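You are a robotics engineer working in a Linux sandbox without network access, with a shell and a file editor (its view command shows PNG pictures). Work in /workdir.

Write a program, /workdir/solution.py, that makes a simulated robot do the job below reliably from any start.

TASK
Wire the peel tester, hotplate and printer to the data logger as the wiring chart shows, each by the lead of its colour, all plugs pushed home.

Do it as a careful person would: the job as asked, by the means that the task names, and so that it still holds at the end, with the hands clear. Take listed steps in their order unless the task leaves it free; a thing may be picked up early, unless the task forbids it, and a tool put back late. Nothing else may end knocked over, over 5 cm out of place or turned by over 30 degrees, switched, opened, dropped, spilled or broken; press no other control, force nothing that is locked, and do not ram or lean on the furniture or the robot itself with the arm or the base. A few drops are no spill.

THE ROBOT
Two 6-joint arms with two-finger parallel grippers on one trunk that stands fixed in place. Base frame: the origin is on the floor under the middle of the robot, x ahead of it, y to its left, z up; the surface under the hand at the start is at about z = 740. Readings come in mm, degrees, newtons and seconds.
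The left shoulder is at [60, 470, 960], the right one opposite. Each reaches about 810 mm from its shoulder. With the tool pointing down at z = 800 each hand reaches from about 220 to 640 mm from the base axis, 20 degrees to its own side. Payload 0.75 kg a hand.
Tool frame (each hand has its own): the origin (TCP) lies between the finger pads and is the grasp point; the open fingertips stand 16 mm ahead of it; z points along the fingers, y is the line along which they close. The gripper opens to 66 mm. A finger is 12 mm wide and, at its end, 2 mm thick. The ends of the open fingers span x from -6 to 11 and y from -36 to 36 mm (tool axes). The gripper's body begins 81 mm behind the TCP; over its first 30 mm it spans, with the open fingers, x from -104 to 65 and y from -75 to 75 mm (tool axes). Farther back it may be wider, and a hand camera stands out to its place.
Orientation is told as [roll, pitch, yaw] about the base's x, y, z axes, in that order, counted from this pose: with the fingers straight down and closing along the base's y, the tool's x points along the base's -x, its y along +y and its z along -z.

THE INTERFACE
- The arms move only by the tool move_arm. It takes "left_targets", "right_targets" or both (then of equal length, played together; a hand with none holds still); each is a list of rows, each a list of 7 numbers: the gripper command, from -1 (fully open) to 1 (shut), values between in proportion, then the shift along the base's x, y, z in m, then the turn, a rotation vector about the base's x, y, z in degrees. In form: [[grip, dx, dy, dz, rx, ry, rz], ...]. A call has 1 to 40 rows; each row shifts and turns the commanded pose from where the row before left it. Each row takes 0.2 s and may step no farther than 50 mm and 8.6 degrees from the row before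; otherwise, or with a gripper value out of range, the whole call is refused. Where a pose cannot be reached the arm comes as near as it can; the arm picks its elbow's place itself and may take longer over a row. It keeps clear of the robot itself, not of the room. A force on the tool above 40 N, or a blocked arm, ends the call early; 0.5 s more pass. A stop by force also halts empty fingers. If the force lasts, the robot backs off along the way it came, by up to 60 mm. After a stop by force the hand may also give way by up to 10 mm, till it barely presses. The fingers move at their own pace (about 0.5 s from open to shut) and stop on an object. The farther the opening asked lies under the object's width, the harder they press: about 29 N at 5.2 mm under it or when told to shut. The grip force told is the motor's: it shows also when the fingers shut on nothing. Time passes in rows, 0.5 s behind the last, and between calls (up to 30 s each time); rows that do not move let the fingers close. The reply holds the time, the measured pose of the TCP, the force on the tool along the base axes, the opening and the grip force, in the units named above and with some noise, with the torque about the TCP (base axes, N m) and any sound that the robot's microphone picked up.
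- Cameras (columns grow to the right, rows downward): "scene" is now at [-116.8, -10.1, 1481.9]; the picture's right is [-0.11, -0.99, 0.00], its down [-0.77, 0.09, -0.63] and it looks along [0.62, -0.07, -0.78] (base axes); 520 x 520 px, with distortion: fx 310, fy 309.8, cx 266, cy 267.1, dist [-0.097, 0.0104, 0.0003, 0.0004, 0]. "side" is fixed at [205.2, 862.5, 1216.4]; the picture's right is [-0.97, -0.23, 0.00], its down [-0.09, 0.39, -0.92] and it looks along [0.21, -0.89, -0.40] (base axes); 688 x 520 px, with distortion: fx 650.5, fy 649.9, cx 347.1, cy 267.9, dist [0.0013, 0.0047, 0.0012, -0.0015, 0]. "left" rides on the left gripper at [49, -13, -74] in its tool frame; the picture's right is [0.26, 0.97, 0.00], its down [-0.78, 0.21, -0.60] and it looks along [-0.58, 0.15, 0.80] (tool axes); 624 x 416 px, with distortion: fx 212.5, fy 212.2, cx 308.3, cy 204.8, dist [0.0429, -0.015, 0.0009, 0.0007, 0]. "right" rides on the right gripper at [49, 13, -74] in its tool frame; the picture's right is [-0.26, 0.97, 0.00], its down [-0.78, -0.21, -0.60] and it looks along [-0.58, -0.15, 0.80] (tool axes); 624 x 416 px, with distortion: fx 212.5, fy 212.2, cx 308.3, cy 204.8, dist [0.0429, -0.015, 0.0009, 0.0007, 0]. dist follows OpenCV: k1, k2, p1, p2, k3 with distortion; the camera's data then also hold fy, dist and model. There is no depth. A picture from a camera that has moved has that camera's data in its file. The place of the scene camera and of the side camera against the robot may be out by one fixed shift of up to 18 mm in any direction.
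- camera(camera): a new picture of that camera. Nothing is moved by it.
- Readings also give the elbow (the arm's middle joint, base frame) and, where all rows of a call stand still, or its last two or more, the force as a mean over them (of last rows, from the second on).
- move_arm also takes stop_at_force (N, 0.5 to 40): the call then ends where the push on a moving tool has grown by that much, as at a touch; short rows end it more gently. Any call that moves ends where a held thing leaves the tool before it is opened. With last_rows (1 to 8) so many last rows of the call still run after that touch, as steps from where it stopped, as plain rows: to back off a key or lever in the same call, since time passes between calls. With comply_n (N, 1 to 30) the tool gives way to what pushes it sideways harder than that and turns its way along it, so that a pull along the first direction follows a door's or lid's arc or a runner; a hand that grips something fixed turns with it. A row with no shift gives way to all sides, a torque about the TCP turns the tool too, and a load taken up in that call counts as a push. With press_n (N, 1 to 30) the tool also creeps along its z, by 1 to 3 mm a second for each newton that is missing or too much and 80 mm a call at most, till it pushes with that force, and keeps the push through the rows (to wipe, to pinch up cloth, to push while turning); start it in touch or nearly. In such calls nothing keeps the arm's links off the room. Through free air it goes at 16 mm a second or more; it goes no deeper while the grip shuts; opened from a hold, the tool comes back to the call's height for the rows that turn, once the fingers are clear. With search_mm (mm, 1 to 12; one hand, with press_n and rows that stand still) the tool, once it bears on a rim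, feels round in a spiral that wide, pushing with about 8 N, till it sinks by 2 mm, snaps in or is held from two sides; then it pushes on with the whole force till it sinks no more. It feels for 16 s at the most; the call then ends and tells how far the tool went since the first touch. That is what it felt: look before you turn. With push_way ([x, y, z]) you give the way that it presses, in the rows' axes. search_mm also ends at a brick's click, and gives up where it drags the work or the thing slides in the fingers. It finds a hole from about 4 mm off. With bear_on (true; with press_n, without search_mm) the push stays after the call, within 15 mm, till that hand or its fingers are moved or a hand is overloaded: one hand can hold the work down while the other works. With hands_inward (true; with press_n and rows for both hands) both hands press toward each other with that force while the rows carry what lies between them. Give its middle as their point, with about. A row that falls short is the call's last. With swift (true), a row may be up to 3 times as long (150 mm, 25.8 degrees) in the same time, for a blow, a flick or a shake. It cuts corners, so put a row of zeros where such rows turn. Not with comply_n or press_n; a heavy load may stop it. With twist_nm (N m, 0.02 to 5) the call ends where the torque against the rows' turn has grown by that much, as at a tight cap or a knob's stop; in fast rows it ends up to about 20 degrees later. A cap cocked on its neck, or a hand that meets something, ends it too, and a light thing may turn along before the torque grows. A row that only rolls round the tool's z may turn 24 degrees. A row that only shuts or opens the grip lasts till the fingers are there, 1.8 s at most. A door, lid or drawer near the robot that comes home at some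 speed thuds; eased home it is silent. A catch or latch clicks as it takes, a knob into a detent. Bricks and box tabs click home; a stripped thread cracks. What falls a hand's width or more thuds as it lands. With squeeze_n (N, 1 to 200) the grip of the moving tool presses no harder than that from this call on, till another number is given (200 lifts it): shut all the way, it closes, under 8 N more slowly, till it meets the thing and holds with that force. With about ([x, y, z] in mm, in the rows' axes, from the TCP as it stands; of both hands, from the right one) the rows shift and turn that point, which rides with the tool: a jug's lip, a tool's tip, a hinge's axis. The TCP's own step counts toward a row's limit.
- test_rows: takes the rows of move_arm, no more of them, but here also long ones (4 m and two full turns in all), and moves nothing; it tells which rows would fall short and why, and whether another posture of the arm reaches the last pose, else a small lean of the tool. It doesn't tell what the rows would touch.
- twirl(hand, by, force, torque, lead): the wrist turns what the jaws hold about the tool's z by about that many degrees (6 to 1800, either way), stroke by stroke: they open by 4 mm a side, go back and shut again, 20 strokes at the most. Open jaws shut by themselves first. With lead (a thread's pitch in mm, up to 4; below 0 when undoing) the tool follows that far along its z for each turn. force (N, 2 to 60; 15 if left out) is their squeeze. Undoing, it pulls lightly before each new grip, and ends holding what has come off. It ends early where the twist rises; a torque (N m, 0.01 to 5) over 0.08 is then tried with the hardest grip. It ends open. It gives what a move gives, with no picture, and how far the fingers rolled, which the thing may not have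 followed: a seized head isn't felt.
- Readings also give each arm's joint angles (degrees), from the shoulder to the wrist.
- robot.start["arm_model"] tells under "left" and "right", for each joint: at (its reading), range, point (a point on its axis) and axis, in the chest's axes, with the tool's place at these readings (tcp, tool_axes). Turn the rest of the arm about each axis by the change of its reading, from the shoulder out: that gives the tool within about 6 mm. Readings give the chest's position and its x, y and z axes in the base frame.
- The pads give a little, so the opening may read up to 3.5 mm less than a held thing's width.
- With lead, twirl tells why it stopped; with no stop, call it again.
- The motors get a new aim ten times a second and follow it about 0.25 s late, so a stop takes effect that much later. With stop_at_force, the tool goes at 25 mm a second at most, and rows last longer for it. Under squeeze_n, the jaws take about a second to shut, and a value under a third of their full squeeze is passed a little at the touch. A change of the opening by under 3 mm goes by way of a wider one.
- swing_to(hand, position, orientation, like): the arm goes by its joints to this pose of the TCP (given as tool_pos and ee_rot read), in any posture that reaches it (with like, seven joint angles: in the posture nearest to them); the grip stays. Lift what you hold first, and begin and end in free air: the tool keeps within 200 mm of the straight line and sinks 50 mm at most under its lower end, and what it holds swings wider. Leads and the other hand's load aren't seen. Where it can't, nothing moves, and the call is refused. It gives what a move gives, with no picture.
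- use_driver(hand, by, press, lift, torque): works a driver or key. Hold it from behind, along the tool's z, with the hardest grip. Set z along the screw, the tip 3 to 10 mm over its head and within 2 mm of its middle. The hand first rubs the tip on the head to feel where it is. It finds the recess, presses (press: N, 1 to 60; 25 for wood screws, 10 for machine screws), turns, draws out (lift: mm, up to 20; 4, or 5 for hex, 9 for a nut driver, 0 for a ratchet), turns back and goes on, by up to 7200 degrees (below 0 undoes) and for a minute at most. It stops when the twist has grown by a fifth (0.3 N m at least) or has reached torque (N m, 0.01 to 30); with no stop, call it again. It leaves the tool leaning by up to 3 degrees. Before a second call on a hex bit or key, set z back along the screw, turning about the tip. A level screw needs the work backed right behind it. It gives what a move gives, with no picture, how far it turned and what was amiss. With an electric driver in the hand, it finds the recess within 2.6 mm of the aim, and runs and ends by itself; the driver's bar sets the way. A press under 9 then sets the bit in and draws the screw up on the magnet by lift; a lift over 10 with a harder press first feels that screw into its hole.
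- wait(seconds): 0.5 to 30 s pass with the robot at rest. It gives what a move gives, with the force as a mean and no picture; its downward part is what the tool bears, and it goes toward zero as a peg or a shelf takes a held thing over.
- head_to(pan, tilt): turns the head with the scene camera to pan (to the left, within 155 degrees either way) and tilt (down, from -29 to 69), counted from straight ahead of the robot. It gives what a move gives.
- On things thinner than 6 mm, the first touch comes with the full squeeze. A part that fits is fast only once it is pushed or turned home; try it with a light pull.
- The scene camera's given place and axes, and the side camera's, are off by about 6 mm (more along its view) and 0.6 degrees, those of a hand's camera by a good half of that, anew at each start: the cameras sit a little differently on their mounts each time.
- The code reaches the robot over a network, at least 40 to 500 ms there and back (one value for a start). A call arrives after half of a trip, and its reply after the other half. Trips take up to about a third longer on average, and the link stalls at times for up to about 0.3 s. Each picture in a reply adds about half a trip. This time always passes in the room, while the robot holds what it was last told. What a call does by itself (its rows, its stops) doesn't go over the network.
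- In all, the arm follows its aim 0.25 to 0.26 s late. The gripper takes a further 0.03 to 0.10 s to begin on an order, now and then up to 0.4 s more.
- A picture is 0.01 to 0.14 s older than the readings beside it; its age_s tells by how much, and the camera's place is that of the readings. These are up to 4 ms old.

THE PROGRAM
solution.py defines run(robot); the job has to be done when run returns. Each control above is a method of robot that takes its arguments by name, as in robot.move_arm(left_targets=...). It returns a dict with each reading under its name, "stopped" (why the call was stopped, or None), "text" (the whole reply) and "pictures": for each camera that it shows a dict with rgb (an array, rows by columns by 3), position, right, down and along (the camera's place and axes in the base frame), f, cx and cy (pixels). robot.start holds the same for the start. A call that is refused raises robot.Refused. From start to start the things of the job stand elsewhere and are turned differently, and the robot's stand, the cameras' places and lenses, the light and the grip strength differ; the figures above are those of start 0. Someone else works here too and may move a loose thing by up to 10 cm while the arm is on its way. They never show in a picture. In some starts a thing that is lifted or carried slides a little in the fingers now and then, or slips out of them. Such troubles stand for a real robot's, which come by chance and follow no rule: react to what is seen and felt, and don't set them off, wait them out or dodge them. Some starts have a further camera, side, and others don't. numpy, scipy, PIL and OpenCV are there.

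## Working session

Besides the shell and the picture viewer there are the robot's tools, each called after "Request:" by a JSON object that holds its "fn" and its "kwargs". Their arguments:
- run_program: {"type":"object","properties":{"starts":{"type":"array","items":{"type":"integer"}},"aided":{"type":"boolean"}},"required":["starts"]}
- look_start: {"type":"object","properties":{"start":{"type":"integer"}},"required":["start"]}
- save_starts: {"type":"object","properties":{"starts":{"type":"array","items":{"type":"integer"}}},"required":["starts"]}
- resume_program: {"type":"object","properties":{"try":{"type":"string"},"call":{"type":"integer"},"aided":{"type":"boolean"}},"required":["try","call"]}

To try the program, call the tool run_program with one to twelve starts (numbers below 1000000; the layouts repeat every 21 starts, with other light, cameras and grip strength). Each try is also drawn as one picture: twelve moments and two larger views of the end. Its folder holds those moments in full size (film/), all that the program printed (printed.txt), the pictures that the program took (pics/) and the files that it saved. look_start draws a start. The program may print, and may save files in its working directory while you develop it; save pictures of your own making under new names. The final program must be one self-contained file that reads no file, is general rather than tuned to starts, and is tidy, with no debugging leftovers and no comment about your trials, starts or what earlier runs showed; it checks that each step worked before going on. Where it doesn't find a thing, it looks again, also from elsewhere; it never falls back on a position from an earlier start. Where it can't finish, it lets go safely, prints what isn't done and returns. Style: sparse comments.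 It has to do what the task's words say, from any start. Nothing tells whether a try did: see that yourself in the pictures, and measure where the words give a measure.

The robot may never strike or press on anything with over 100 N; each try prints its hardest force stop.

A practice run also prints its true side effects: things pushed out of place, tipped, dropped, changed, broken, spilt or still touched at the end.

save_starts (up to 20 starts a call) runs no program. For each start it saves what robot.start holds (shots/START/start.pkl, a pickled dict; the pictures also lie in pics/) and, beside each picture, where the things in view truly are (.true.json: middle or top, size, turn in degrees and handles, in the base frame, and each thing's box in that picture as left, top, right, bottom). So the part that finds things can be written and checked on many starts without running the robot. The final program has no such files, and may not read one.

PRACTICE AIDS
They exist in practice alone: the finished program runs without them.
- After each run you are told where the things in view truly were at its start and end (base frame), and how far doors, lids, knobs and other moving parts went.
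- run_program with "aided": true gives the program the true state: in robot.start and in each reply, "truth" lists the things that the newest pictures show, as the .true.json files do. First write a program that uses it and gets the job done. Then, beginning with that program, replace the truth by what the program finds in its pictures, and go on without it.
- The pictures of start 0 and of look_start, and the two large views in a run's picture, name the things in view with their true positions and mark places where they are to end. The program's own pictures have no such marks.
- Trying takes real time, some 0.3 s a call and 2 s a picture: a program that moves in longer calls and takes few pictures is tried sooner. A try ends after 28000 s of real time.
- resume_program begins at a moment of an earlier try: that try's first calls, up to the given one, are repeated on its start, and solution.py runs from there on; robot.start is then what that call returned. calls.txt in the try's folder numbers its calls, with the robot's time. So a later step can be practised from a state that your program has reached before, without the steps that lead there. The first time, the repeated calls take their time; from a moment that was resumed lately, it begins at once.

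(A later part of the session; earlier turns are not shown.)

```bash
cd /workdir && cat src/p4_plug.py
```

```text
# ---------------------------------------------------------------- plugs

# A plug's frame: origin in the middle of its body, x toward its tip. Half sizes of the body and of the tip.
SHAPES = {'jack': ((13.4, 6, 6), (7, 1.75, 1.75)), 'barrel': ((13.8, 6.5, 6.5), (5, 2.75, 2.75)),
          'net': ((13.3, 7.5, 6), (6.5, 6, 4))}
# Span of hues and usual saturation.
COLOURS = {'red': (-22, 10, 0.6), 'orange': (11, 34, 0.68), 'yellow': (35, 75, 0.62), 'green': (105, 175, 0.4),
           'blue': (-165, -115, 0.62), 'black': None}
CORNERS = np.array(list(itertools.product((1, -1), repeat=3)), float)


@functools.lru_cache
def plug_parts(kind):
    """Point clouds of the rounded body, the strain relief and the tip."""
    body, tip = SHAPES[kind]
    ball = np.array([p for p in itertools.product((0, 0.5, 1), repeat=3) if max(p) == 1])
    ball /= norm(ball, axis=1)[:, None]
    ring = np.array([turn([a, 0, 0])[:, 1] for a in range(0, 360, 20)])
    return ((CORNERS[:, None] * (np.array(body) + 2.6 * (ball - 1))).reshape(-1, 3),
            np.r_[4 * ring - [body[0], 0, 0], 3 * ring - [body[0] + 11, 0, 0]],
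            CORNERS * tip + [body[0] + tip[0], 0, 0])


def table_grid(row, step, height=0.):
    """Points over the table in front of the row of instruments."""
    x, y = np.meshgrid(np.arange(-330, 20, step), np.arange(-620, 620, step), indexing='ij')
    return row @ np.stack([x, y, np.full(x.shape, TABLE + height - row.p[2])], -1)


def balanced(view, row):
    """The picture in units of the table's grey."""
    uv = view.project(table_grid(row, 6)[7:-5])
    seen = view.at(uv)[view.at(uv, view.free) > 0.99]
    if len(seen) < 100:
        seen = view.rgb[view.free > 0]
    return view.rgb / (np.median(seen, axis=0) + 1).astype(np.float32)


def strands(view, row, grid):
    """How surely something thin lies over each point of the grid."""
    top = view.at(view.project(grid), balanced(view, row))
    bare = cv2.medianBlur(np.clip(100 * top, 0, 255).astype(np.uint8), 31) / 100
    return np.clip(5 * np.abs(top - bare).max(2) - 0.6, 0, 1)


def tint(rgb, colour):
    """How surely each pixel shows the colour, from 0 to about 1, and a measure of it that mixes linearly."""
    light = rgb.max(-1)
    r, g, b = np.moveaxis(rgb, -1, 0)
    x, y = r - (g + b) / 2, 0.866 * (g - b)
    saturation = np.hypot(x, y) / (0.85 * light + 0.2)
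    if colour == 'black':
        return np.clip(-np.log(0.85 * light + 0.1) - 2 * np.maximum(saturation - 0.12, 0), 0, 2), -light
    hue, (low, high, usual) = np.degrees(np.arctan2(y, x)), COLOURS[colour]
    way = turn([0, 0, (low + high) / 2])[:, 0].tolist()
    return np.clip(np.minimum(hue - low, high - hue) / 5 + 0.5, 0, 1) * saturation / usual, way[0] * x + way[1] * y


@functools.lru_cache
def plug_kernel(yaw):
    """Weights on a 2 mm grid that answer to a plug's body, bare beside and ahead, with its lead behind."""
    grid = np.stack(np.meshgrid(*[2. * np.arange(-20, 21)] * 2, indexing='ij'), -1) @ turn([0, 0, yaw])[:2, :2]
    kernel = np.zeros((41, 41))
    for weight, x, y, half_x, half_y in ((1, 0, 0, 11, 5.5), (-0.7, 0, 15, 13, 3), (-0.3, 21, 0, 3, 6),
                                         (0.3, -25, 0, 8, 2.5), (-0.3, -25, 12, 8, 3)):
        patch = np.clip((half_x - abs(grid[..., 0] - x)) / 2 + 0.5, 0, 1) * np.clip(
            (half_y - abs(abs(grid[..., 1]) - y)) / 2 + 0.5, 0, 1)
        kernel += weight * patch / patch.sum()
    return kernel.astype(np.float32)


def spot_plugs(view, row, count):
    """Scores and frames of what looks most like plugs on the table."""
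    grid = table_grid(row, 2, 7)
    uv = view.project(grid)
    free = (view.at(uv, view.free) > 0.99) & (norm(grid - view.pose.p, axis=2) < view.range) & (abs(grid[..., 1]) < 660)
    image = cv2.morphologyEx(np.minimum(view.at(uv, view.signal), 1.2), cv2.MORPH_TOPHAT, np.ones((1, 125), np.uint8))
    yaws = range(0, 360, 15)
    scores = np.array([cv2.filter2D(image, -1, plug_kernel(yaw), borderType=cv2.BORDER_REPLICATE) for yaw in yaws])
    best = scores.max(0) * cv2.erode(free.astype(np.uint8), np.ones((7, 7), np.uint8))
    best[:12] = best[-14:] = 0
    found = []
    for _ in range(count):
        _, top, _, (j, i) = cv2.minMaxLoc(best)
        if top < 0.15:
            break
        yaw = yaws[scores[:, i, j].argmax()]
        cv2.ellipse(best, (j, i), (5, 17), -yaw, 0, 360, 0, -1)
        found.append((top, level(grid[i, j], heading(row.R[:, 0]) + yaw)))
    return found


def outline(view, frame, kind):
    """Points of the plug that lie on its outline in this view, their pixels and the outward normals."""
    to_camera = view.pose.inv() @ frame
    parts = plug_parts(kind)
    flat = [view.pixels(to_camera @ part).astype(np.float32) for part in parts]
    rims = [cv2.convexHull(uv, returnPoints=False).ravel() for uv in flat]
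    tip_in_front = to_camera.inv().p[0] > SHAPES[kind][0][0]
    spacing = cv2.arcLength(flat[0][rims[0]], True) / 90 + 1e-3
    found = []
    for k, others in ((0, (1, 2) if tip_in_front else (1,)), (1, (0,))):
        loop = np.r_[rims[k], rims[k][0]]
        run = np.r_[0, np.cumsum(norm(np.diff(flat[k][loop], axis=0), axis=1))]
        spots = np.linspace(0, run[-1], int(np.clip(run[-1] / spacing, 8, 90)), endpoint=False)
        points = np.array([np.interp(spots, run, axis) for axis in parts[k][loop].T]).T
        uv = view.pixels(to_camera @ points)
        along = np.roll(uv, -1, 0) - np.roll(uv, 1, 0)
        normals = along[:, ::-1] * [1, -1] / (norm(along, axis=1)[:, None] + 1e-9)
        keep = np.ones(len(uv), bool) if k == 0 else points[:, 0] > parts[1][:, 0].min() + 1
        for other in others:
            keep &= [cv2.pointPolygonTest(flat[other][rims[other]], tuple(p), True) < -1.5 for p in uv]
        found.append((points[keep], uv[keep], normals[keep]))
    return [np.concatenate(x) for x in zip(*found)]


def lead_side(view, frame, shifts=0.):
    """How much more of the colour shows behind the plug than ahead of it."""
    line = np.outer(np.arange(21, 30, 2), [1, 0, 0])
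    behind, ahead = (view.at(view.project(frame @ (k * line)) + shifts, view.signal) for k in (-1, 1))
    return (np.minimum(behind, 0.8) - np.minimum(ahead, 0.8)).mean(-1)


def match_plug(view, frames, kind, reach):
    """Slides each frame's outline over the picture. Gives the frame, moved in its plane, that fits best."""
    best = (-np.inf, frames[0])
    shifts = np.stack(np.meshgrid(*[np.arange(-reach, reach + 1, 1.5)] * 2), -1).reshape(-1, 1, 2)
    for frame in frames:
        _, uv, normals = outline(view, frame, kind)
        if len(uv) < 20:
            continue
        uv, normals = uv[::2] + shifts, normals[::2]
        fall = view.at(uv - 1.8 * normals, view.signal) - view.at(uv + 1.8 * normals, view.signal)
        score = (np.clip(fall, -0.3, 0.6) * (view.at(uv, view.free) > 0.99)).mean(1)
        score += 0.15 * lead_side(view, frame, shifts)
        if score.max() > best[0]:
            slopes = (view.slopes(view.pose.inv() @ frame.p) @ view.pose.R.T @ frame.R)[:, :2]
            best = (score.max(), frame @ Pose([*np.linalg.lstsq(slopes, shifts[score.argmax(), 0], rcond=0.1)[0], 0]))
    return best[1]


def edges(view, frame, kind, reach):
    """Looks for the plug's edge across its outline. Gives points, normals, edge pixels and the share found."""
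    points, uv, normals = outline(view, frame, kind)
    if len(points) < 20:
        return points[:0], normals[:0], uv[:0], 0.
    steps = np.arange(-reach - 2.5, reach + 2.6, 0.5)
    profile = view.at(uv[:, None] + steps[:, None] * normals[:, None], view.signal)
    fall = (profile[:, :-2] - profile[:, 2:])[:, 3:-3]
    contrast = profile[:, :-8] - profile[:, 8:]
    offsets = steps[4:-4]
    merit = fall * np.clip(contrast / (profile[:, :-8] + 0.05) / 0.6, 0, 1) * (1 - 0.5 * (offsets / reach) ** 2)
    peaks = fall[:, 1:-1] >= np.maximum(fall[:, :-2], fall[:, 2:])
    rows, best = np.arange(len(uv)), 1 + (merit[:, 1:-1] * peaks).argmax(1)
    before, peak, after = (fall[rows, best + k] for k in (-1, 0, 1))
    offset = offsets[best] + 0.25 * np.clip((after - before) / np.maximum(2 * peak - before - after, 1e-3), -1, 1)
    good = (contrast[rows, best] > 0.18) & peaks[rows, best - 1]
    for _ in range(2):
        mix = view.at(uv[:, None] + (offset[:, None] + np.linspace(-2, 2, 9))[..., None] * normals[:, None], view.linear)
        inside, outside = mix[:, 0], mix[:, -1]
        offset += np.clip(4.5 * (mix.mean(1) - (inside + outside) / 2) / np.maximum(inside - outside, 0.03), -0.7, 0.7)
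    pixels = uv + offset[:, None] * normals
    good &= view.at(pixels, view.free) > 0.99
    return points[good], normals[good], pixels[good], np.mean(good & (np.abs(offset) < 1.2))


class Plug:
    """Where a plug is thought to be: its frame, the covariance of a nudge of it, and how much outline fitted."""

    def __init__(self, kind, frame, cover, share=0.):
        self.kind, self.frame, self.share = kind, frame, share
        self.cover = np.diag(np.square(cover, dtype=float)) if np.ndim(cover) == 1 else cover

    def loosened(self, spread):
        return Plug(self.kind, self.frame, self.cover + np.diag(np.square(spread)), self.share)

    def seen_from(self, pose):
        return Plug(self.kind, pose.inv() @ self.frame, self.cover, self.share)

    def drawn_to(self, frame, spread):
        """Takes in that the plug lies at frame, within spread."""
        gain = self.cover @ np.linalg.inv(self.cover + np.diag(np.square(spread)))
        return Plug(self.kind, self.frame.nudged(gain @ self.frame.nudge_to(frame)), self.cover - gain @ self.cover,
                    self.share)

    def fitted(self, view, reaches=(5, 3, 2), start=None):
        """Takes in the outline in this view, which may be blurred outward all round."""
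        frame, prior = start or self.frame, np.eye(7) / 0.6 ** 2
        prior[:6, :6] = np.linalg.inv(self.cover)
        for reach in reaches:
            points, normals, pixels, _ = edges(view, frame, self.kind, reach)
            if len(points) < 12:
                return Plug(self.kind, self.frame, self.cover)
            blur = 0.
            for scale in (reach, reach / 2, reach / 3):
                to_camera = view.pose.inv() @ frame
                c = to_camera @ points
                miss = ((pixels - view.pixels(c)) * normals).sum(1) - blur
                J = np.c_[(normals[:, None] @ view.slopes(c) @ to_camera.R @ motion_slopes(points))[:, 0], np.ones(len(c))]
                JW = J.T / (1 + (miss / scale) ** 2 / 2) ** 2 / view.doubt ** 2
                step = np.linalg.solve(JW @ J + prior, JW @ miss + prior @ np.r_[frame.nudge_to(self.frame), -blur])
                frame, blur = frame.nudged(step[:6]), blur + step[6]
        share = min(1, view.doubt * edges(view, frame, self.kind, 2)[3])
        return Plug(self.kind, frame, np.linalg.inv(JW @ J + prior)[:6, :6], share)


def lying(frame, kind):
    return level([*frame.p[:2], TABLE + SHAPES[kind][0][2]], heading(frame.R[:, 0]))


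def loose_plugs(view, row, kind):
    """What may be plugs on the table in a near view, best first."""
    plugs = []
    for _, guess in spot_plugs(view, row, 5):
        guess = lying(guess, kind)
        guesses = [guess.nudged([0, 0, 0, 0, 0, a + b]) for a in (0, 180) for b in (-24, -12, 0, 12, 24)]
        guess = match_plug(view, guesses, kind, 15)
        plug = Plug(kind, guess, [10, 10, 2.5, 8, 6, 15]).fitted(view)
        if lead_side(view, plug.frame) > 0.15 and filling(view, plug) > 0.5 and -315 < (row.inv() @ plug.frame.p)[0] < -5:
            plugs.append(plug)
    plugs.sort(key=lambda plug: -plug.share)
    return [plug for i, plug in enumerate(plugs) if all(norm(plug.frame.p - other.frame.p) > 11 for other in plugs[:i])]


def lattice(*axes):
    return np.stack(np.meshgrid(*axes, indexing='ij'), -1).reshape(-1, 3).astype(float)


def filling(view, plug):
    """The share of the plug's body that shows its colour."""
    uv = view.project(plug.frame @ lattice(range(-11, 12, 2), (-3.5, 0, 3.5), (-3, 0, 3)))
    return np.mean(view.at(uv, view.signal) > 0.4)


def best_strand(view, frames):
    """The frame behind which a lead shows best, if there is one."""
    behind = lattice(range(-20, -3, 2), (0, -6, 6), (-3,))
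    uv = view.project(np.array([frame @ behind for frame in frames]))
    signal = (np.minimum(view.at(uv, view.signal), 1) * view.at(uv, view.free)).reshape(len(frames), -1, 3)
    scores = signal.mean(1) @ [1, -0.5, -0.5]
    return frames[scores.argmax()] if scores.max() > 0.15 else None


def trace_lead(view, start):
    """Level frames along the lead behind start, each pointing toward it."""
    frames = [lying(start, 'jack')]
    for _ in range(18):
        frame = best_strand(view, [frames[-1].nudged([0, 0, 0, 0, 0, a]) for a in range(-20, 21, 4)])
        if frame is None:
            break
        frames.append(frame @ Pose([-8, 0, 0]))
    return frames
```

```bash
cd /workdir && sed -n 1,330p src/p6_job.py
```

```text
# ---------------------------------------------------------------- wiring

TILT = 15.
TILTS = (TILT, 22, 29, 36, 43)
# Places, outward and up from a socket's middle, where a plug's tip is set down in turn to sweep inward for the hole.
PECKS = ((0.9, 0.4), (1.2, 1.6), (1.2, -0.8), (2.8, 0.7), (1.5, 2.8), (-1.3, 0.6), (1.5, -2), (3.5, 2), (3.5, -1))
CARRY_HEIGHT = 75.
FINGERTIP = np.array([3.5, 0, 15.5])

# How to take a plug: by which arm, with which pose of the tool in the plug's frame, and to which socket if any.
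Way = collections.namedtuple('Way', 'cost arm tool label')


def grasp(tilt=TILT, lean=0., back=False):
    """The tool's pose in the frame of the plug that it is to grasp."""
    turned = Pose(UP * 0.16 * abs(lean), turn([-lean, 0, 0]) @ turn([0, 0, 180 * back]))
    return turned @ tool_pose([-3.4, 0, 4.5 * np.sin(np.radians(tilt)) - 5.4], 0, tilt) @ Pose(-FINGERTIP)


def seat(socket, kind, gap=0., roll=0.):
    """A plug's frame on the socket's axis, that far from home."""
    return socket @ Pose([-SHAPES[kind][0][0] - gap, 0, 0], turn([roll, 0, 0]))


def width(kind):
    return 2 * SHAPES[kind][0][1]


def above_table(pose, opening, gap):
    """The pose, raised if need be to keep the hand that far over the table."""
    return pose.shifted(UP * max(0, TABLE + gap - (pose @ hand_points(round(opening)))[:, 2].min()))


class Lead:
    def __init__(self, colour, logger_socket, device_socket):
        self.colour, self.labels = colour, [logger_socket, device_socket]
        self.kind = SOCKETS[logger_socket][2]
        self.mishaps, self.laid, self.hauls, self.topples = [], [], 0, 0

    def failures(self, frame):
        """How often a grasp has failed at this place."""
        return sum(norm(frame.p - p) < 12 for p in self.mishaps)

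    def laid_near(self, frame):
        return any(norm(frame.p - spot.p) < 35 for spot in self.laid)


class Job(Rig):
    def __init__(self, robot):
        super().__init__(robot)
        self.plugged, self.fittings = set(), {}

    def empty(self, lead):
        return [label for label in lead.labels if label not in self.plugged]

    def mark(self, label, plugged):
        self.fittings.clear()
        self.plugged.discard(label)
        self.obstacles.pop(label, None)
        if plugged:
            self.plugged.add(label)
            self.obstacles[label] = (self.socket(label), [(-40, 0, -8, 8, -8, 8)])

    def nearer(self, point):
        return sorted(self.arms.values(), key=lambda arm: norm(arm.chain.points[0] - point))

    # ---- looking

    def coloured(self, view, colour, but=None):
        """A copy of the view with this colour's signal, and with the plugs in the sockets left out."""
        view = copy.copy(view)
        view.signal, view.linear = tint(balanced(view, self.row), colour)
        view.doubt = 1.33 if colour == 'black' else 1.  # shadows blur a black outline
        view.free = view.free.copy()
        for label in self.plugged - {but}:
            kind = SOCKETS[label][2]
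            view.hide(seat(self.socket(label), kind) @ np.concatenate(plug_parts(kind)), 1)
        return view

    def lead_signals(self, view):
        """For each colour, how surely each pixel shows it."""
        rgb = balanced(view, self.row)
        return np.dstack([np.clip(3 * tint(rgb, c)[0] - (2 if c == 'black' else 0.9), 0, 1) for c in COLOURS])

    def hints(self, lead, count):
        return spot_plugs(self.coloured(self.scene, lead.colour), self.row, count)

    def places(self, lead):
        """Places all over the table, first those where the head sees most of the lead."""
        view, grid = self.coloured(self.scene, lead.colour), table_grid(self.row, 2, 6)
        thin = cv2.morphologyEx(view.at(view.project(grid), view.signal), cv2.MORPH_TOPHAT, np.ones((11, 11), np.uint8))
        thin[-20:] = 0
        amount = cv2.GaussianBlur(thin * (thin > 0.3), (0, 0), 20)
        cells = sorted(itertools.product((30, 80, 130), range(65, 556, 70)), key=lambda cell: -amount[cell])
        return [Pose(grid[cell], self.row.R) for cell in cells]

    def peek(self, frame, across, tilts=(32, 20, 45, 5)):
        """A near view of this place, from beside the heading across if it can be."""
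        yaws = sorted(range(-150, 151, 25), key=lambda yaw: abs(yaw) / 300 + (abs(yaw) > 75) + abs(np.cos(np.radians(yaw - across))))
        poses = ((arm, self.aim(arm, frame.p, distance, yaw, tilt))
                 for distance, arm, yaw, tilt in itertools.product((145, 180, 215), self.nearer(frame.p), yaws, tilts))
        for arm, pose in itertools.islice((way for way in poses if way[0].reach(way[1], 66, 10) is not None), 3):
            view = self.visit(arm, pose, low=65)
            if view:
                return view

    def best_sight(self, lead, looks):
        """Looks at these places until plugs of the lead show well. Gives how well, the view and the plugs."""
        best = (0.35, None, [])
        for count, (frame, across) in enumerate(looks, 1):
            view = self.peek(frame, across)
            if view is None:
                continue
            plugs = loose_plugs(self.coloured(view, lead.colour), self.row, lead.kind)
            note('plugs', frame.p.round(), [(p.frame.p.round(1), turn_of(p.frame.R).round(), round(p.share, 2)) for p in plugs])  #dbg
            for plug in plugs:
                plug.share -= 0.15 * lead.failures(plug.frame) * (plug.share < 0.85)
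            top = max((plug.share for plug in plugs), default=0)
            if top > best[0]:
                best = (top, view, [plug for plug in plugs if plug.share > min(0.7, top - 0.05)])
            if best[0] > (0.8 if count < 3 else 0.6):
                break
        return best

    def find_plugs(self, lead):
        """A view with loose plugs of the lead. Looks where the head sees some, then over the table's edge, then all over."""
        self.overview()
        hints = sorted((frame for _, frame in self.hints(lead, 4)), key=lead.laid_near, reverse=True)
        if not any(map(lead.laid_near, hints)):
            hints[1:1] = lead.laid
        best = self.best_sight(lead, [(hint, heading(hint.R[:, 0]) + angle) for angle in (0, 65) for hint in hints])
        if best[0] < 0.6 and self.haul(lead):
            return self.find_plugs(lead)
        if best[0] < 0.6:
            best = max(best, self.best_sight(lead, [(place, 90) for place in self.places(lead)]), key=lambda sight: sight[0])
        return best[1:]

    # ---- choosing a grasp

    def fitting(self, arm, label, tool, spare=0.):
        """Cost and roll at which the arm, holding a plug by this grasp, best gets it into the socket."""
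        kind, options = SOCKETS[label][2], []
        for roll in (0,) if kind == 'net' else range(0, -36 * arm.side, -7 * arm.side):
            home = seat(self.socket(label), kind, -1, roll)
            # The wrist gives under the push, which brings the hand nearer to the instrument.
            bent = home @ Pose(R=turn([0, 6, 0])) @ tool
            q = arm.reach(home @ tool, 24, 1 + spare)
            if q is not None and q[2] > 45 + spare and clearance(bent @ hand_points(14), self.obstacles) > 1 + spare:
                options.append((abs(roll) / 15 + max(0, 72 - q[2]) / 4, roll))
        return min(options, default=(np.inf, None))

    def usual_fitting(self, arm, label, tilt):
        if (arm.hand, label, tilt) not in self.fittings:
            cost, roll = self.fitting(arm, label, grasp(tilt), 3)
            self.fittings[arm.hand, label, tilt] = (cost + abs(tilt - TILT) / 7, roll)
        return self.fittings[arm.hand, label, tilt]

    @staticmethod
    def can_grasp(arm, pose, margin=2.5):
        return all(arm.reach(*way) is not None for way in (
            (above_table(pose, 16, 0), 16, min(margin, 1.5)), (above_table(pose, 26, 1), 26, margin),
            (pose.shifted(35 * UP), 30, margin + 1.5)))

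    def direct_way(self, frame, labels, leans=(0, 6, 12, 18, 24)):
        """The cheapest way by which a plug lying there goes straight into one of the sockets."""
        ways = [(self.usual_fitting(arm, label, tilt)[0] + lean / 6 + 6 * labels.index(label), arm, tilt, sign * lean, label)
                for arm in self.arms.values() for label in labels for tilt in TILTS
                for lean in leans for sign in ((1, -1) if lean else (1,))]
        for cost, arm, tilt, lean, label in sorted(ways, key=lambda way: way[0]):
            if cost < 12 and self.can_grasp(arm, frame @ grasp(tilt, lean)):
                return Way(cost, arm, grasp(tilt, lean), label)

    def any_way(self, frame, tilts=(TILT, 3, 27)):
        for lean, back, tilt in itertools.product((0, 8, -8, 16, -16, 25, -25, 33, -33), (0, 1), tilts):
            for arm in self.nearer(frame.p):
                if self.can_grasp(arm, frame @ grasp(tilt, lean, back)):
                    return Way(12 + abs(lean) / 4, arm, grasp(tilt, lean, back), None)

    def best_way(self, plug, labels):
        frame = self.settled(plug).frame
        return self.direct_way(frame, [label for label in labels if label not in self.plugged]) or self.any_way(frame)

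    def sockets_for(self, plug, plugs, lead):
        """The lead's sockets, first the one for this plug. Two plugs side by side keep their sides, or the lead loops."""
        for other in plugs:
            beside = plug.frame.inv() @ other.frame
            if other is not plug and beside.R[0, 0] > 0.6 and norm(beside.p) < 90:
                return sorted(lead.labels, key=lambda label: self.socket(label).p[1] * beside.p[1])
        return lead.labels

    def choose(self, view, plugs, lead):
        """The plugs, the one to go for first, each with its sockets and the way to take it if there is one."""
        clutter, choices = self.lead_signals(view).max(2), []
        for plug in plugs:
            labels = self.sockets_for(plug, plugs, lead)
            way = self.best_way(plug, labels)
            cost = (way.cost if way else 30) + 6 * lead.failures(plug.frame) - 8 * lead.laid_near(plug.frame)
            cost += 4 * sum(self.finger_room(view, clutter, plug, side)[0] for side in (1, -1))
            # A plug next to the instruments or the table's edge is harder to get once the other end has moved.
            choices.append((cost - abs((self.row.inv() @ plug.frame.p)[0] + 190) / 8, plug, labels, way))
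        return [choice[1:] for choice in sorted(choices, key=lambda choice: choice[0])[:2]]

    @staticmethod
    def settled(plug):
        """Takes the plug to lie flat on the table, as far as the views agree with that."""
        flat = lying(plug.frame, plug.kind)
        off, spread = np.abs(plug.frame.nudge_to(flat)), np.sqrt(np.diag(plug.cover))
        fits = off < np.maximum(2 * spread, [0, 0, 2, 10, 3, 0])
        return plug.drawn_to(flat, np.where(fits, [1e3, 1e3, 0.8 if fits[3:5].all() else 1e3, 1, 0.7, 1e3], 1e3))

    @staticmethod
    def finger_room(view, clutter, plug, side):
        """How cluttered the best place for a finger on that side is, and its gap from the plug."""
        view = copy.copy(view)
        view.free = view.free.copy()
        view.hide(plug.frame @ np.concatenate(plug_parts(plug.kind)[:2]), 2)
        costs = []
        for gap in (7, 5, 3.5, 2, 0.5):
            place = lattice(range(-9, 4, 3), side * (width(plug.kind) / 2 + gap + np.array([0, 1.5, 3])), (0,))
            uv = view.project(plug.frame @ place)
            seen = view.at(uv, view.free) > 0.99
            costs.append((np.mean(np.where(seen, view.at(uv, clutter), 0.3)) + 0.015 * abs(gap - 7), gap))
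        return min(costs)

    def crossing(self, views, frames, plug, colour):
        """For each frame, how much lead, in cubic mm, may run through the air where the fingers would come down."""
        column = lattice(range(-12, 5, 2), range(-14, 15, 2), range(8, 40, 2))
        points = np.array([lying(frame, 'jack') @ column for frame in frames])
        shown = np.ones(points.shape[:2] + (len(COLOURS),))
        for view in views:
            own = copy.copy(view)
            own.free = np.ones_like(view.free)
            for part in plug_parts(plug.kind):
                own.hide(plug.frame @ part, 3)
            for frame in frames[1:]:
                own.hide(frame @ lattice((-12, 8), (-4, 4), (-6, 0)), 3)
            signals, uv = self.lead_signals(view) * view.free[..., None], view.project(points)
            signals[..., list(COLOURS).index(colour)] *= own.free
            shown = np.minimum(shown, np.stack([view.at(uv, signal) for signal in cv2.split(signals)], -1))
        return 8 * np.sum(shown.max(2) > 0.5, 1)

    # ---- handling

    def hover(self, arm, pose, colour):
        """Brings the half open hand over pose and looks."""
        self.take(arm)
        arm.asked_opening = 30.
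        self.travel(arm, pose.shifted(35 * UP), low=CARRY_HEIGHT, rest=2)
        return self.coloured(arm.look(), colour)

    def come_down(self, arm, goal, narrow):
        """Lowers the fingers around what lies at goal. They narrow before the last millimetres if they lean."""
        clear = above_table(goal, arm.asked_opening, 0.5)
        arm.go(clear.shifted(11 * UP), step=12)
        for enough in (2, 3.5, 6):
            miss = arm.line_up(clear, -UP, 11)
            if norm(miss) < enough or arm.blocked:
                break
        note('down', miss, arm.asked_opening, (clear.p - goal.p)[2], arm.force)  #dbg
        if norm(miss) > 6:
            raise Trouble('something is in the way of the fingers')
        if norm(clear.p - goal.p) > 0.7:
            arm.open(narrow)
            arm.go(above_table(goal, narrow, 0.), margin=-5)

    def pick(self, plug, way, lead, first_view):
        """Grasps the plug after a look from above. Gives the way used, or None if the fingers cannot get at it."""
        for _ in range(2):
            view = self.hover(way.arm, self.settled(plug).frame @ way.tool, lead.colour)
            seen = plug.loosened([1, 1, 1, 0.3, 0.3, 0.3]).fitted(view, start=match_plug(view, [plug.frame], plug.kind, 12))
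            note('above', seen.frame.p, turn_of(lying(seen.frame, seen.kind).R.T @ seen.frame.R), seen.share, filling(view, plug))  #dbg
            if seen.share > 0.6:
                plug = seen
            elif plug.share < 0.75 or filling(view, plug) < 0.4:
                raise Trouble('no %s plug lies there now' % lead.colour)
            if self.can_grasp(way.arm, self.settled(plug).frame @ way.tool, 0.8):
                break
            way = self.best_way(plug, lead.labels)
            if way is None:
                return None
        else:
            self.hover(way.arm, self.settled(plug).frame @ way.tool, lead.colour)
        plug = self.settled(plug)
        crossing = self.crossing([first_view, view], [plug.frame], plug, lead.colour)[0]
        clutter = self.lead_signals(view).max(2)
        costs, (left, right) = zip(*(self.finger_room(view, clutter, plug, side) for side in (1, -1)))
        note('  room', crossing, np.array(costs), left, right)  #dbg
        if crossing > 120 or (max(costs) > 0.52 and lead.failures(plug.frame) != 3):
            return None
        way.arm.asked_opening = width(plug.kind) + left + right
        self.come_down(way.arm, plug.frame @ Pose([0, (left - right) / 2, 0]) @ way.tool,
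                       width(plug.kind) + 3 + abs(left - right))
        self.close(way.arm, plug, lead.colour)
        return way

    def close(self, arm, plug, colour):
        """Shuts the fingers on the plug, which they centre and square, and measures how it sits between them."""
        arm.open(0)
        if arm.opening > width(plug.kind) + 1.5:
            note('  wide', arm.opening)  #dbg
            # A lead that lies beside the plug is caught too, unless the fingertips pass over it.
            arm.open(arm.opening + 5)
            arm.line_up(arm.pose.shifted(2.5 * UP), UP, 2.5)
            arm.open(0)
        held = plug.seen_from(arm.pose)
        ahead = held.frame.R[:, 0] * [1, 0, 1] / norm(held.frame.R[::2, 0])
        across = np.array([0, np.sign(held.frame.R[1, 1]), 0])
        centred = Pose(held.frame.p * [1, 0, 1], np.array([ahead, across, np.cross(ahead, across)]).T)
        cover = held.cover * np.outer(*[[1, 0, 1, 0, 1, 0]] * 2)
        arm.held = Plug(plug.kind, centred, cover).loosened([0.3, 1, 0.3, 1.5, 0.7, 0.7])
        self.check_hold(arm)
        view = self.in_hand(arm, arm.look(), colour)
        seen = arm.held.fitted(view, (4, 2, 2))
        note('hold', arm.opening, seen.frame.p, arm.held.frame.nudge_to(seen.frame), seen.share, filling(view, seen))  #dbg
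        if seen.share > 0.37:
            arm.held = seen
        if (seen.share <= 0.37 and filling(view, arm.held) < 0.3) or (arm.held.frame.inv() @ FINGERTIP)[2] > 1.2:
            arm.held = None
            raise Trouble('the fingers have no good hold of a %s plug' % colour)

    @staticmethod
    def check_hold(arm):
        if not 8.5 < arm.opening < width(arm.held.kind) + 2.5:
            arm.held = None
            raise Trouble('the fingers are %.1f mm apart, not on a plug' % arm.opening)

    def in_hand(self, arm, view, colour):
        """The view in the tool's axes, for a plug of that colour between the fingers."""
        view = self.coloured(view, colour)
```

```bash
cd /workdir && sed -n 330,680p src/p6_job.py; cat src/p7_run.py
```

```text
        view = self.coloured(view, colour)
        if colour != 'black':
            view.free[:] = 1
        view.pose = arm.mount
        return view

    def release(self, arm):
        arm.held = None
        arm.open(arm.opening + 11)
        back = arm.pose.shifted(-25 * arm.pose.R[:, 2])
        arm.go(back, back.shifted(25 * UP), step=13, margin=-20, rest=0)

    def clear_spots(self, arm, frame, lead, curl):
        """Places for the held plug with the tool's poses there: clear, near its socket and with the lead trailing."""
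        wanted, plug = self.socket(self.empty(lead)[0]).p, arm.pose @ frame
        tied = [self.socket(label) @ [-60, 0, 0] for label in lead.labels if label in self.plugged]
        shaped = curl is not None
        length, weight = (280 if curl else 400, 6) if shaped else (200, 1)
        root = tied[0] if tied and shaped else plug @ [-length, 0, 0]
        grid = table_grid(self.row, 2, 5)
        crowd = cv2.GaussianBlur(strands(self.scene, self.row, grid), (0, 0), 7)
        spots = []
        for point, crowded in zip(grid[38:112:10, 60:-60:10].reshape(-1, 3), crowd[38:112:10, 60:-60:10].ravel()):
            if (norm((point - arm.chain.points[0])[:2]) < 680 and all(norm(point - p) < max(length + 20, 350) for p in tied)
                    and all(norm(point - p) > 30 for p in lead.mishaps)):
                cost = 12 * crowded + abs(point[1] - wanted[1]) / 120 + abs((self.row.inv() @ point)[0] + 180) / 250
                for yaw in range(-135, 136, 45):
                    bend = max(0, length - norm(point - root)) + abs(wrap(yaw - heading(point - root) - (curl or 0)))
                    spots.append((cost + (abs(yaw) + abs(yaw - heading(plug.R[:, 0]))) / 150 + weight * bend / 120, point, yaw))
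        for _, point, yaw in sorted(spots, key=lambda spot: spot[0]):
            spot = lying(level(point, yaw), lead.kind)
            goal = above_table(spot @ frame.inv(), arm.opening + 11, 1.5).shifted((8 if shaped else 1) * UP)
            if self.can_grasp(arm, goal) and abs(arm.reach(goal, 16, 1.5)[5] - arm.q[5]) < 200:
                yield spot, goal

    def put_down(self, arm, frame, lead, curl=None):
        """Lays the plug, which has that frame in the tool's axes, where it can best be taken to its socket from.
        With curl, the lead is laid out and its end bent by that angle."""
        chosen = None
        for spot, goal in itertools.islice(self.clear_spots(arm, frame, lead, curl), 150):
            chosen = chosen or (spot, goal)
            if self.direct_way(spot, self.empty(lead)[:1], (0,)):
                chosen = spot, goal
                break
        if chosen is None:
            raise Trouble('there is no room to put the plug down')
        spot, goal = chosen
        note('put down', spot.p, heading(spot.R[:, 0]), curl)  #dbg
        self.travel(arm, goal.shifted(50 * UP), step=25, low=CARRY_HEIGHT)
        arm.go(goal, step=10, margin=-5)
        self.release(arm)
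        lead.laid = [spot]

    def pinch(self, plug, lead, view):
        """Grips the lead at a clear place behind the plug. Gives the arm, the lead's frame there and how far back that is."""
        frames = trace_lead(self.coloured(view, lead.colour), plug.frame @ Pose([-20, 0, 0]))
        second = self.peek(frames[:5][-1], heading(view.pose.R[:, 2]), (5, 20))
        costs = self.crossing([view, second] if second else [view], frames, plug, lead.colour) / 50
        clutter, beside = self.lead_signals(view).max(2), lattice(range(-9, 4, 3), (-12, -9, -6, 6, 9, 12), (-3,))
        costs += [k + 30 * view.at(view.project(frame @ beside), clutter).mean() + 6 * lead.failures(frame)
                  for k, frame in enumerate(frames)]
        note('drag', np.round(costs))  #dbg
        for k in np.argsort(costs):
            frame, way = frames[k], self.any_way(frames[k], (3, TILT))
            if way:
                break
        else:
            raise Trouble('the %s lead is out of reach' % lead.colour)
        arm, tool, wary = way.arm, way.tool, sum(map(lead.failures, frames)) < 5
        lead.mishaps.append(frame.p)
        view = self.hover(arm, frame @ tool, lead.colour)
        sides = np.arange(-14, 15.)
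        signal = view.at(view.project(frame @ lattice(range(-8, 1, 2), sides, (-2,))), view.signal)
        ridge = np.convolve(signal.reshape(-1, len(sides)).mean(0), np.ones(5) / 5, 'same') - np.abs(sides) / 50
        arm.asked_opening = 20.
        self.come_down(arm, frame @ Pose([0, sides[ridge.argmax()], 0]) @ tool, 10)
        arm.open(0)
        note('  pinch', k, sides[ridge.argmax()], arm.opening)  #dbg
        if arm.opening < 1.5 or (wary and arm.opening > (4.2 if k else 7)):
            raise Trouble('the fingers did not get the %s lead alone' % lead.colour)
        return arm, frame, 20 + 8 * k

    def drag(self, plug, lead, view):
        """Draws out by its lead a plug that cannot be grasped where it lies, and lays it on a clear spot."""
        arm, frame, length = self.pinch(plug, lead, view)
        pose = arm.pose
        inward = -np.sign((self.row.inv() @ pose.p)[0] + 170) * self.row.R[:, 0]
        for shift in (-40 * frame.R[:, 0], 30 * inward, 0):
            out = [pose.shifted(shift + height * UP) for height in (5, 45)]
            if arm.plan(out, 10, 2):
                break
        arm.go(*out, step=10, margin=-5, rest=0)
        self.put_down(arm, pose.inv() @ frame @ Pose([min(length, 45), 0, 0]), lead)

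    def overhang(self, lead):
        """Where the head sees the lead run over the table's front edge, if it does."""
        view, front = self.coloured(self.scene, lead.colour), max(-305, 228 - self.row.p[0])
        band = self.row @ lattice(front + np.arange(0, 21, 4), range(-560, 561, 2), (TABLE + 2 - self.row.p[2],))
        signal = view.at(view.project(band), view.signal).reshape(6, -1)
        ridge = cv2.morphologyEx(signal, cv2.MORPH_TOPHAT, np.ones((1, 25), np.uint8))
        score = cv2.dilate(ridge, np.ones((1, 15), np.uint8)).min(0) + ridge[3] / 10
        note('  overhang', score.max(), band.reshape(6, -1, 3)[3, score.argmax()])  #dbg
        if score.max() > 0.25:
            return lying(Pose(band.reshape(6, -1, 3)[3, score.argmax()], self.row.R), lead.kind)

    def haul(self, lead):
        """Draws the lead back where it runs over the table's edge. Tells whether it did."""
        place = lead.hauls < 5 and self.overhang(lead)
        view = place and self.peek(place, 0)
        start = view and best_strand(self.coloured(view, lead.colour), [
            place.nudged([0, y, 0, 0, 0, yaw]) for y in range(-20, 21, 2) for yaw in range(110, 251, 10)])
        if not start:
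            return False
        lead.hauls += 1
        arm, frame, _ = self.pinch(Plug(lead.kind, start @ Pose([20, 0, 0]), np.ones(6)), lead, view)
        pose = arm.pose
        for aside in np.array([170, -170, 110, -110, 0]) * arm.side:
            shift = self.row.R @ [max(40, -170 - (self.row.inv() @ frame.p)[0]), aside, 0]
            end = level(frame.p + shift, heading(-shift)) @ frame.inv() @ pose
            way = [pose.shifted(shift / 8 + 50 * UP), end.shifted(70 * UP), end.shifted(8 * UP)]
            if arm.plan(way, 15, 2):
                break
        note('haul', frame.p, shift)  #dbg
        arm.go(*way, step=15, margin=-5)
        self.release(arm)
        return True

    # ---- plugging in

    def sight_socket(self, arm, label, colour):
        """Looks past the held plug. Notes a slip in the fingers, and gives the socket's frame as seen from here."""
        view = arm.look()
        self.check_hold(arm)
        before = arm.held
        after = before.loosened([2.5, 0.2, 2, 0.3, 3, 0.2]).fitted(self.in_hand(arm, view, colour), (14, 9, 5, 3, 2))
        ends = np.array(SHAPES[before.kind][0]) * [[1, 0, 1], [-1, 0, -1]]
        moved = np.diff([view.project(view.tool @ plug.frame @ ends)[:, 1] for plug in (before, after)], axis=0)[0]
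        note('  slip?', moved, before.frame.nudge_to(after.frame)[::2], after.share)  #dbg
        if after.share > np.clip(before.share, 0.25, 0.45) and np.abs(moved).max() > 3:
            arm.held = after
        for part in plug_parts(arm.held.kind):
            view.hide(view.tool @ arm.held.frame @ part, 2)
        self.sight(view, (4, 2), (3, 3, 3, 1, 1, 1))
        name = SOCKETS[label][0]
        lever = self.frames[name].inv() @ self.socket(label)
        frame, _, count = track_panel(view, self.panels[name], self.frames[name], (4, 2), (1, 1, 1, 0.1, 0.1, 0.1))
        note('  socket', count, self.socket(label).nudge_to(frame @ lever)[:3])  #dbg
        return frame @ lever

    def insert(self, arm, label, lead):
        kind, length = lead.kind, 2 * SHAPES[lead.kind][1][0]
        socket, way = self.socket(label), self.socket(label).R[:, 0]
        rolls = (self.fitting(arm, label, arm.held.frame.inv(), spare)[1] for spare in (1.5, 0))
        roll = next((roll for roll in rolls if roll is not None), None)
        if roll is None:
            raise Trouble('%s is out of reach' % label)

        def before(gap, up=0.):
            return seat(socket, kind, length + gap, roll).shifted(up * UP) @ arm.held.frame.inv()

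        def tip():
            return socket.inv() @ arm.pose @ arm.held.frame @ [SHAPES[kind][0][0] + length, 0, 0]

        self.travel(arm, before(22, 28), step=25, low=CARRY_HEIGHT, rest=2)
        for count, (outward, up) in enumerate(PECKS):
            if count % 3 == 0:
                if count:
                    arm.go(before(15), before(22, 28), step=12, margin=-5, rest=2)
                socket = self.sight_socket(arm, label, lead.colour)
                checkpoint(self, 'insert ' + label)  #dbg
                arm.go(before(15, 14), before(15), step=10, margin=-2)
            arm.line_up(before(9.5), way)
            for depth in (-7, -5, -3):
                arm.creep(socket.R @ (([depth, outward * arm.side, up] - tip()) * [1, 0.8, 0.8]))
            start = tip()  #dbg
            snapped = arm.shove(way, 28, 2.6 - tip()[0], -0.6 * arm.side * socket.R[:, 1])
            note('  push', arm.hand, label, count, snapped, start, tip(), roll, arm.q[2], arm.opening)  #dbg
            self.check_hold(arm)
            if snapped:
                self.mark(label, True)
                return self.release(arm)
            depth = tip()[0]
            arm.go(arm.pose.shifted(-(max(depth, 0) + 10) * way), step=6, margin=-20, rest=0)
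            if depth > 5 and count > 0:
                break
        raise Trouble('the %s plug did not go into %s' % (lead.colour, label))

    def recover(self, lead):
        """Frees the hands after a step that failed."""
        for arm in self.arms.values():
            try:
                if arm.held and self.empty(lead):
                    self.check_hold(arm)
                    arm.go(arm.pose.shifted(-15 * self.row.R[:, 0]), step=8, margin=-20, rest=0)
                    self.put_down(arm, arm.held.frame, lead)
            except Trouble:
                pass
            try:
                if arm.asked_opening < 30 or arm.stopped:
                    self.release(arm)
            except Trouble:
                pass

    def deliver(self, plug, way, lead):
        """Plugs the grasped plug in, or lays it where it can be taken better."""
        arm, opening = way.arm, way.arm.opening
        arm.go(arm.pose.shifted(40 * UP), step=15, margin=-5, rest=0)
        self.check_hold(arm)
        if lead.kind == 'net' and min(opening, arm.opening) < 13.7:
            # A twist in its lead stands a flat plug on edge; it topples when the lead lies in another curve.
            note('tip', arm.opening)  #dbg
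            lead.mishaps.append(plug.frame.p)
            lead.topples += 1
            self.put_down(arm, arm.held.frame, lead, curl=(-120, 0, 120)[lead.topples % 3])
        elif way.label:
            self.insert(arm, way.label, lead)
        else:
            self.put_down(arm, arm.held.frame, lead)

    def wire(self, lead, attempts=9):
        for _ in range(attempts):
            if not self.empty(lead):
                return
            checkpoint(self, '%s %s' % (lead.colour, self.empty(lead)))  #dbg
            plug = None
            try:
                view, plugs = self.find_plugs(lead)
                if not plugs:
                    return
                choices, lead.laid = self.choose(view, plugs, lead), []
                for plug, lead.labels, way in choices:
                    note('way', way and way.arm.hand, way and way.label, plug.frame.p, way and turn_of(way.tool.R @ TOOL_DOWN).round())  #dbg
                    way = way and lead.failures(plug.frame) < 2 and self.pick(plug, way, lead, view)
                    if way:
                        self.deliver(plug, way, lead)
                        break
                else:
                    plug, lead.labels, _ = choices[0]
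                    self.drag(plug, lead, view)
            except Trouble as trouble:
                note('TROUBLE', str(trouble)[:110])  #dbg
                if plug:
                    lead.mishaps.append(plug.frame.p)
                self.recover(lead)

    def order(self, leads):
        """The order in which wired leads least cover loose plugs, and the middle where plugs change hands."""
        self.overview()
        to_row = self.row.inv()
        plugs = {lead: [to_row @ frame.p for _, frame in self.hints(lead, 2)] for lead in leads}
        spans = {lead: sorted((to_row @ self.socket(label).p)[1] for label in lead.labels) for lead in leads}

        def hindrance(first, later):
            low, high = spans[first]
            middle = max(0, min(high, 100) - max(low, -100)) / 200
            cost = 0
            for x, y, _ in plugs[later]:
                covered = np.clip((45 - max(low - y, y - high) + min(x + 80, 0) / 4) / 30, 0, 1)
                far_sockets = sum(y * end < 0 and abs(end) > 80 for end in spans[later])
                cost += covered * np.interp(x, (-130, -60), (1, 2.5)) + middle * far_sockets / 2 + x / 2000
            return cost

        costs = {pair: hindrance(*pair) for pair in itertools.permutations(leads, 2)}
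        return min(itertools.permutations(leads), key=lambda order: sum(map(costs.get, itertools.combinations(order, 2))))

    # ---- checking

    def gap(self, label, colour):
        """How far from home the socket's plug shows: infinite if the socket is bare, None if that cannot be seen."""
        name, u, kind = SOCKETS[label]
        for across in (90, 45, 135):
            view = self.peek(seat(self.socket(label), kind), across, (15, 30))
            if view is None:
                continue
            self.sight(view, (4, 2), (3, 3, 3, 1, 1, 1))
            home, shown = seat(self.socket(label), kind), self.coloured(view, colour, label)
            plug = Plug(kind, home, [4, 0.7, 0.7, 15, 1, 1]).fitted(shown, (9, 5, 3, 2))
            bare = len(match_patches(view, self.panels[name], self.frames[name], 3, [(u, 0, 10, 10)])[0])
            note('  gap', label, bare, filling(shown, plug), plug.share, home.nudge_to(plug.frame))  #dbg
            if filling(shown, plug) > 0.6 and plug.share > 0.3 and not bare:
                return -home.nudge_to(plug.frame)[0]
            if filling(shown, plug) < 0.4 and bare:
                return np.inf

    def reseat(self, label):
        """Feels for the socket's plug and presses it home. Tells whether it was loose or gone."""
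        socket, kind = self.socket(label), SOCKETS[label][2]
        self.mark(label, False)
        (_, roll), arm, tilt = min(((self.usual_fitting(arm, label, tilt), arm, tilt) for arm in self.arms.values()
                                    for tilt in TILTS), key=lambda way: way[0][0])
        there = True
        try:
            if roll is None:
                raise Trouble('%s is out of reach' % label)
            goal = seat(socket, kind, 2, roll) @ grasp(tilt).shifted(-UP)
            self.take(arm)
            arm.asked_opening = 24.
            self.travel(arm, goal.shifted(-40 * goal.R[:, 2]), low=CARRY_HEIGHT)
            arm.go(goal, step=12, margin=-2)
            arm.open(0)
            there = abs(arm.opening - width(kind)) < 3.5
            if there:
                arm.brace(socket.R[:, 0])
            loose = not there or arm.shove(socket.R[:, 0], 22)
            note('  reseat', label, arm.opening, loose)  #dbg
            self.release(arm)
            return loose
        finally:
            self.mark(label, there)

    def check_plugs(self, leads):
        """Looks at every socket. Feels the doubtful ones until each plug that was heard to pop out is accounted for."""
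        ends = {label: lead for lead in leads for label in lead.labels if label in self.plugged}
        gaps = {label: self.gap(label, ends[label].colour) for label in sorted(ends, key=lambda label: self.socket(label).p[1])}
        loose = sum(arm.pops for arm in self.arms.values())
        for arm in self.arms.values():
            arm.pops = 0
        for gap, label in sorted(((1.5 if gap is None else gap, label) for label, gap in gaps.items()), reverse=True):
            try:
                if gap == np.inf:
                    self.mark(label, False)
                    loose -= 1
                elif loose > 0:
                    loose -= self.reseat(label)
            except Trouble as trouble:
                note('TROUBLE', label, str(trouble)[:110])  #dbg
                self.recover(ends[label])

    def wire_all(self, leads):
        note('order', [lead.colour for lead in leads])  #dbg
        for _ in range(4):
            for lead in leads:
                self.wire(lead)
            checkpoint(self, 'check')  #dbg
            self.check_plugs(leads)
            note('missing', [label for label in SOCKETS if label not in self.plugged])  #dbg
            if not any(map(self.empty, leads)):
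                break

    def withdraw(self):
        """Lets go and takes the hands clear."""
        for arm in self.arms.values():
            with contextlib.suppress(Trouble):
                if arm.held or arm.opening < 18:
                    self.release(arm)
            with contextlib.suppress(Trouble):
                self.park(arm)


def run(robot):
    job = Job(robot)
    try:
        job.find_instruments()
        job.wire_all(job.order([Lead(*lead) for lead in job.read_wiring()]))
    except Trouble as trouble:
        print('Stopped early: %s.' % trouble)
    job.withdraw()
    missing = [label for label in SOCKETS if label not in job.plugged]
    print('Not done: no plug is home in %s.' % ', '.join(missing) if missing else 'All plugs are home.')
```

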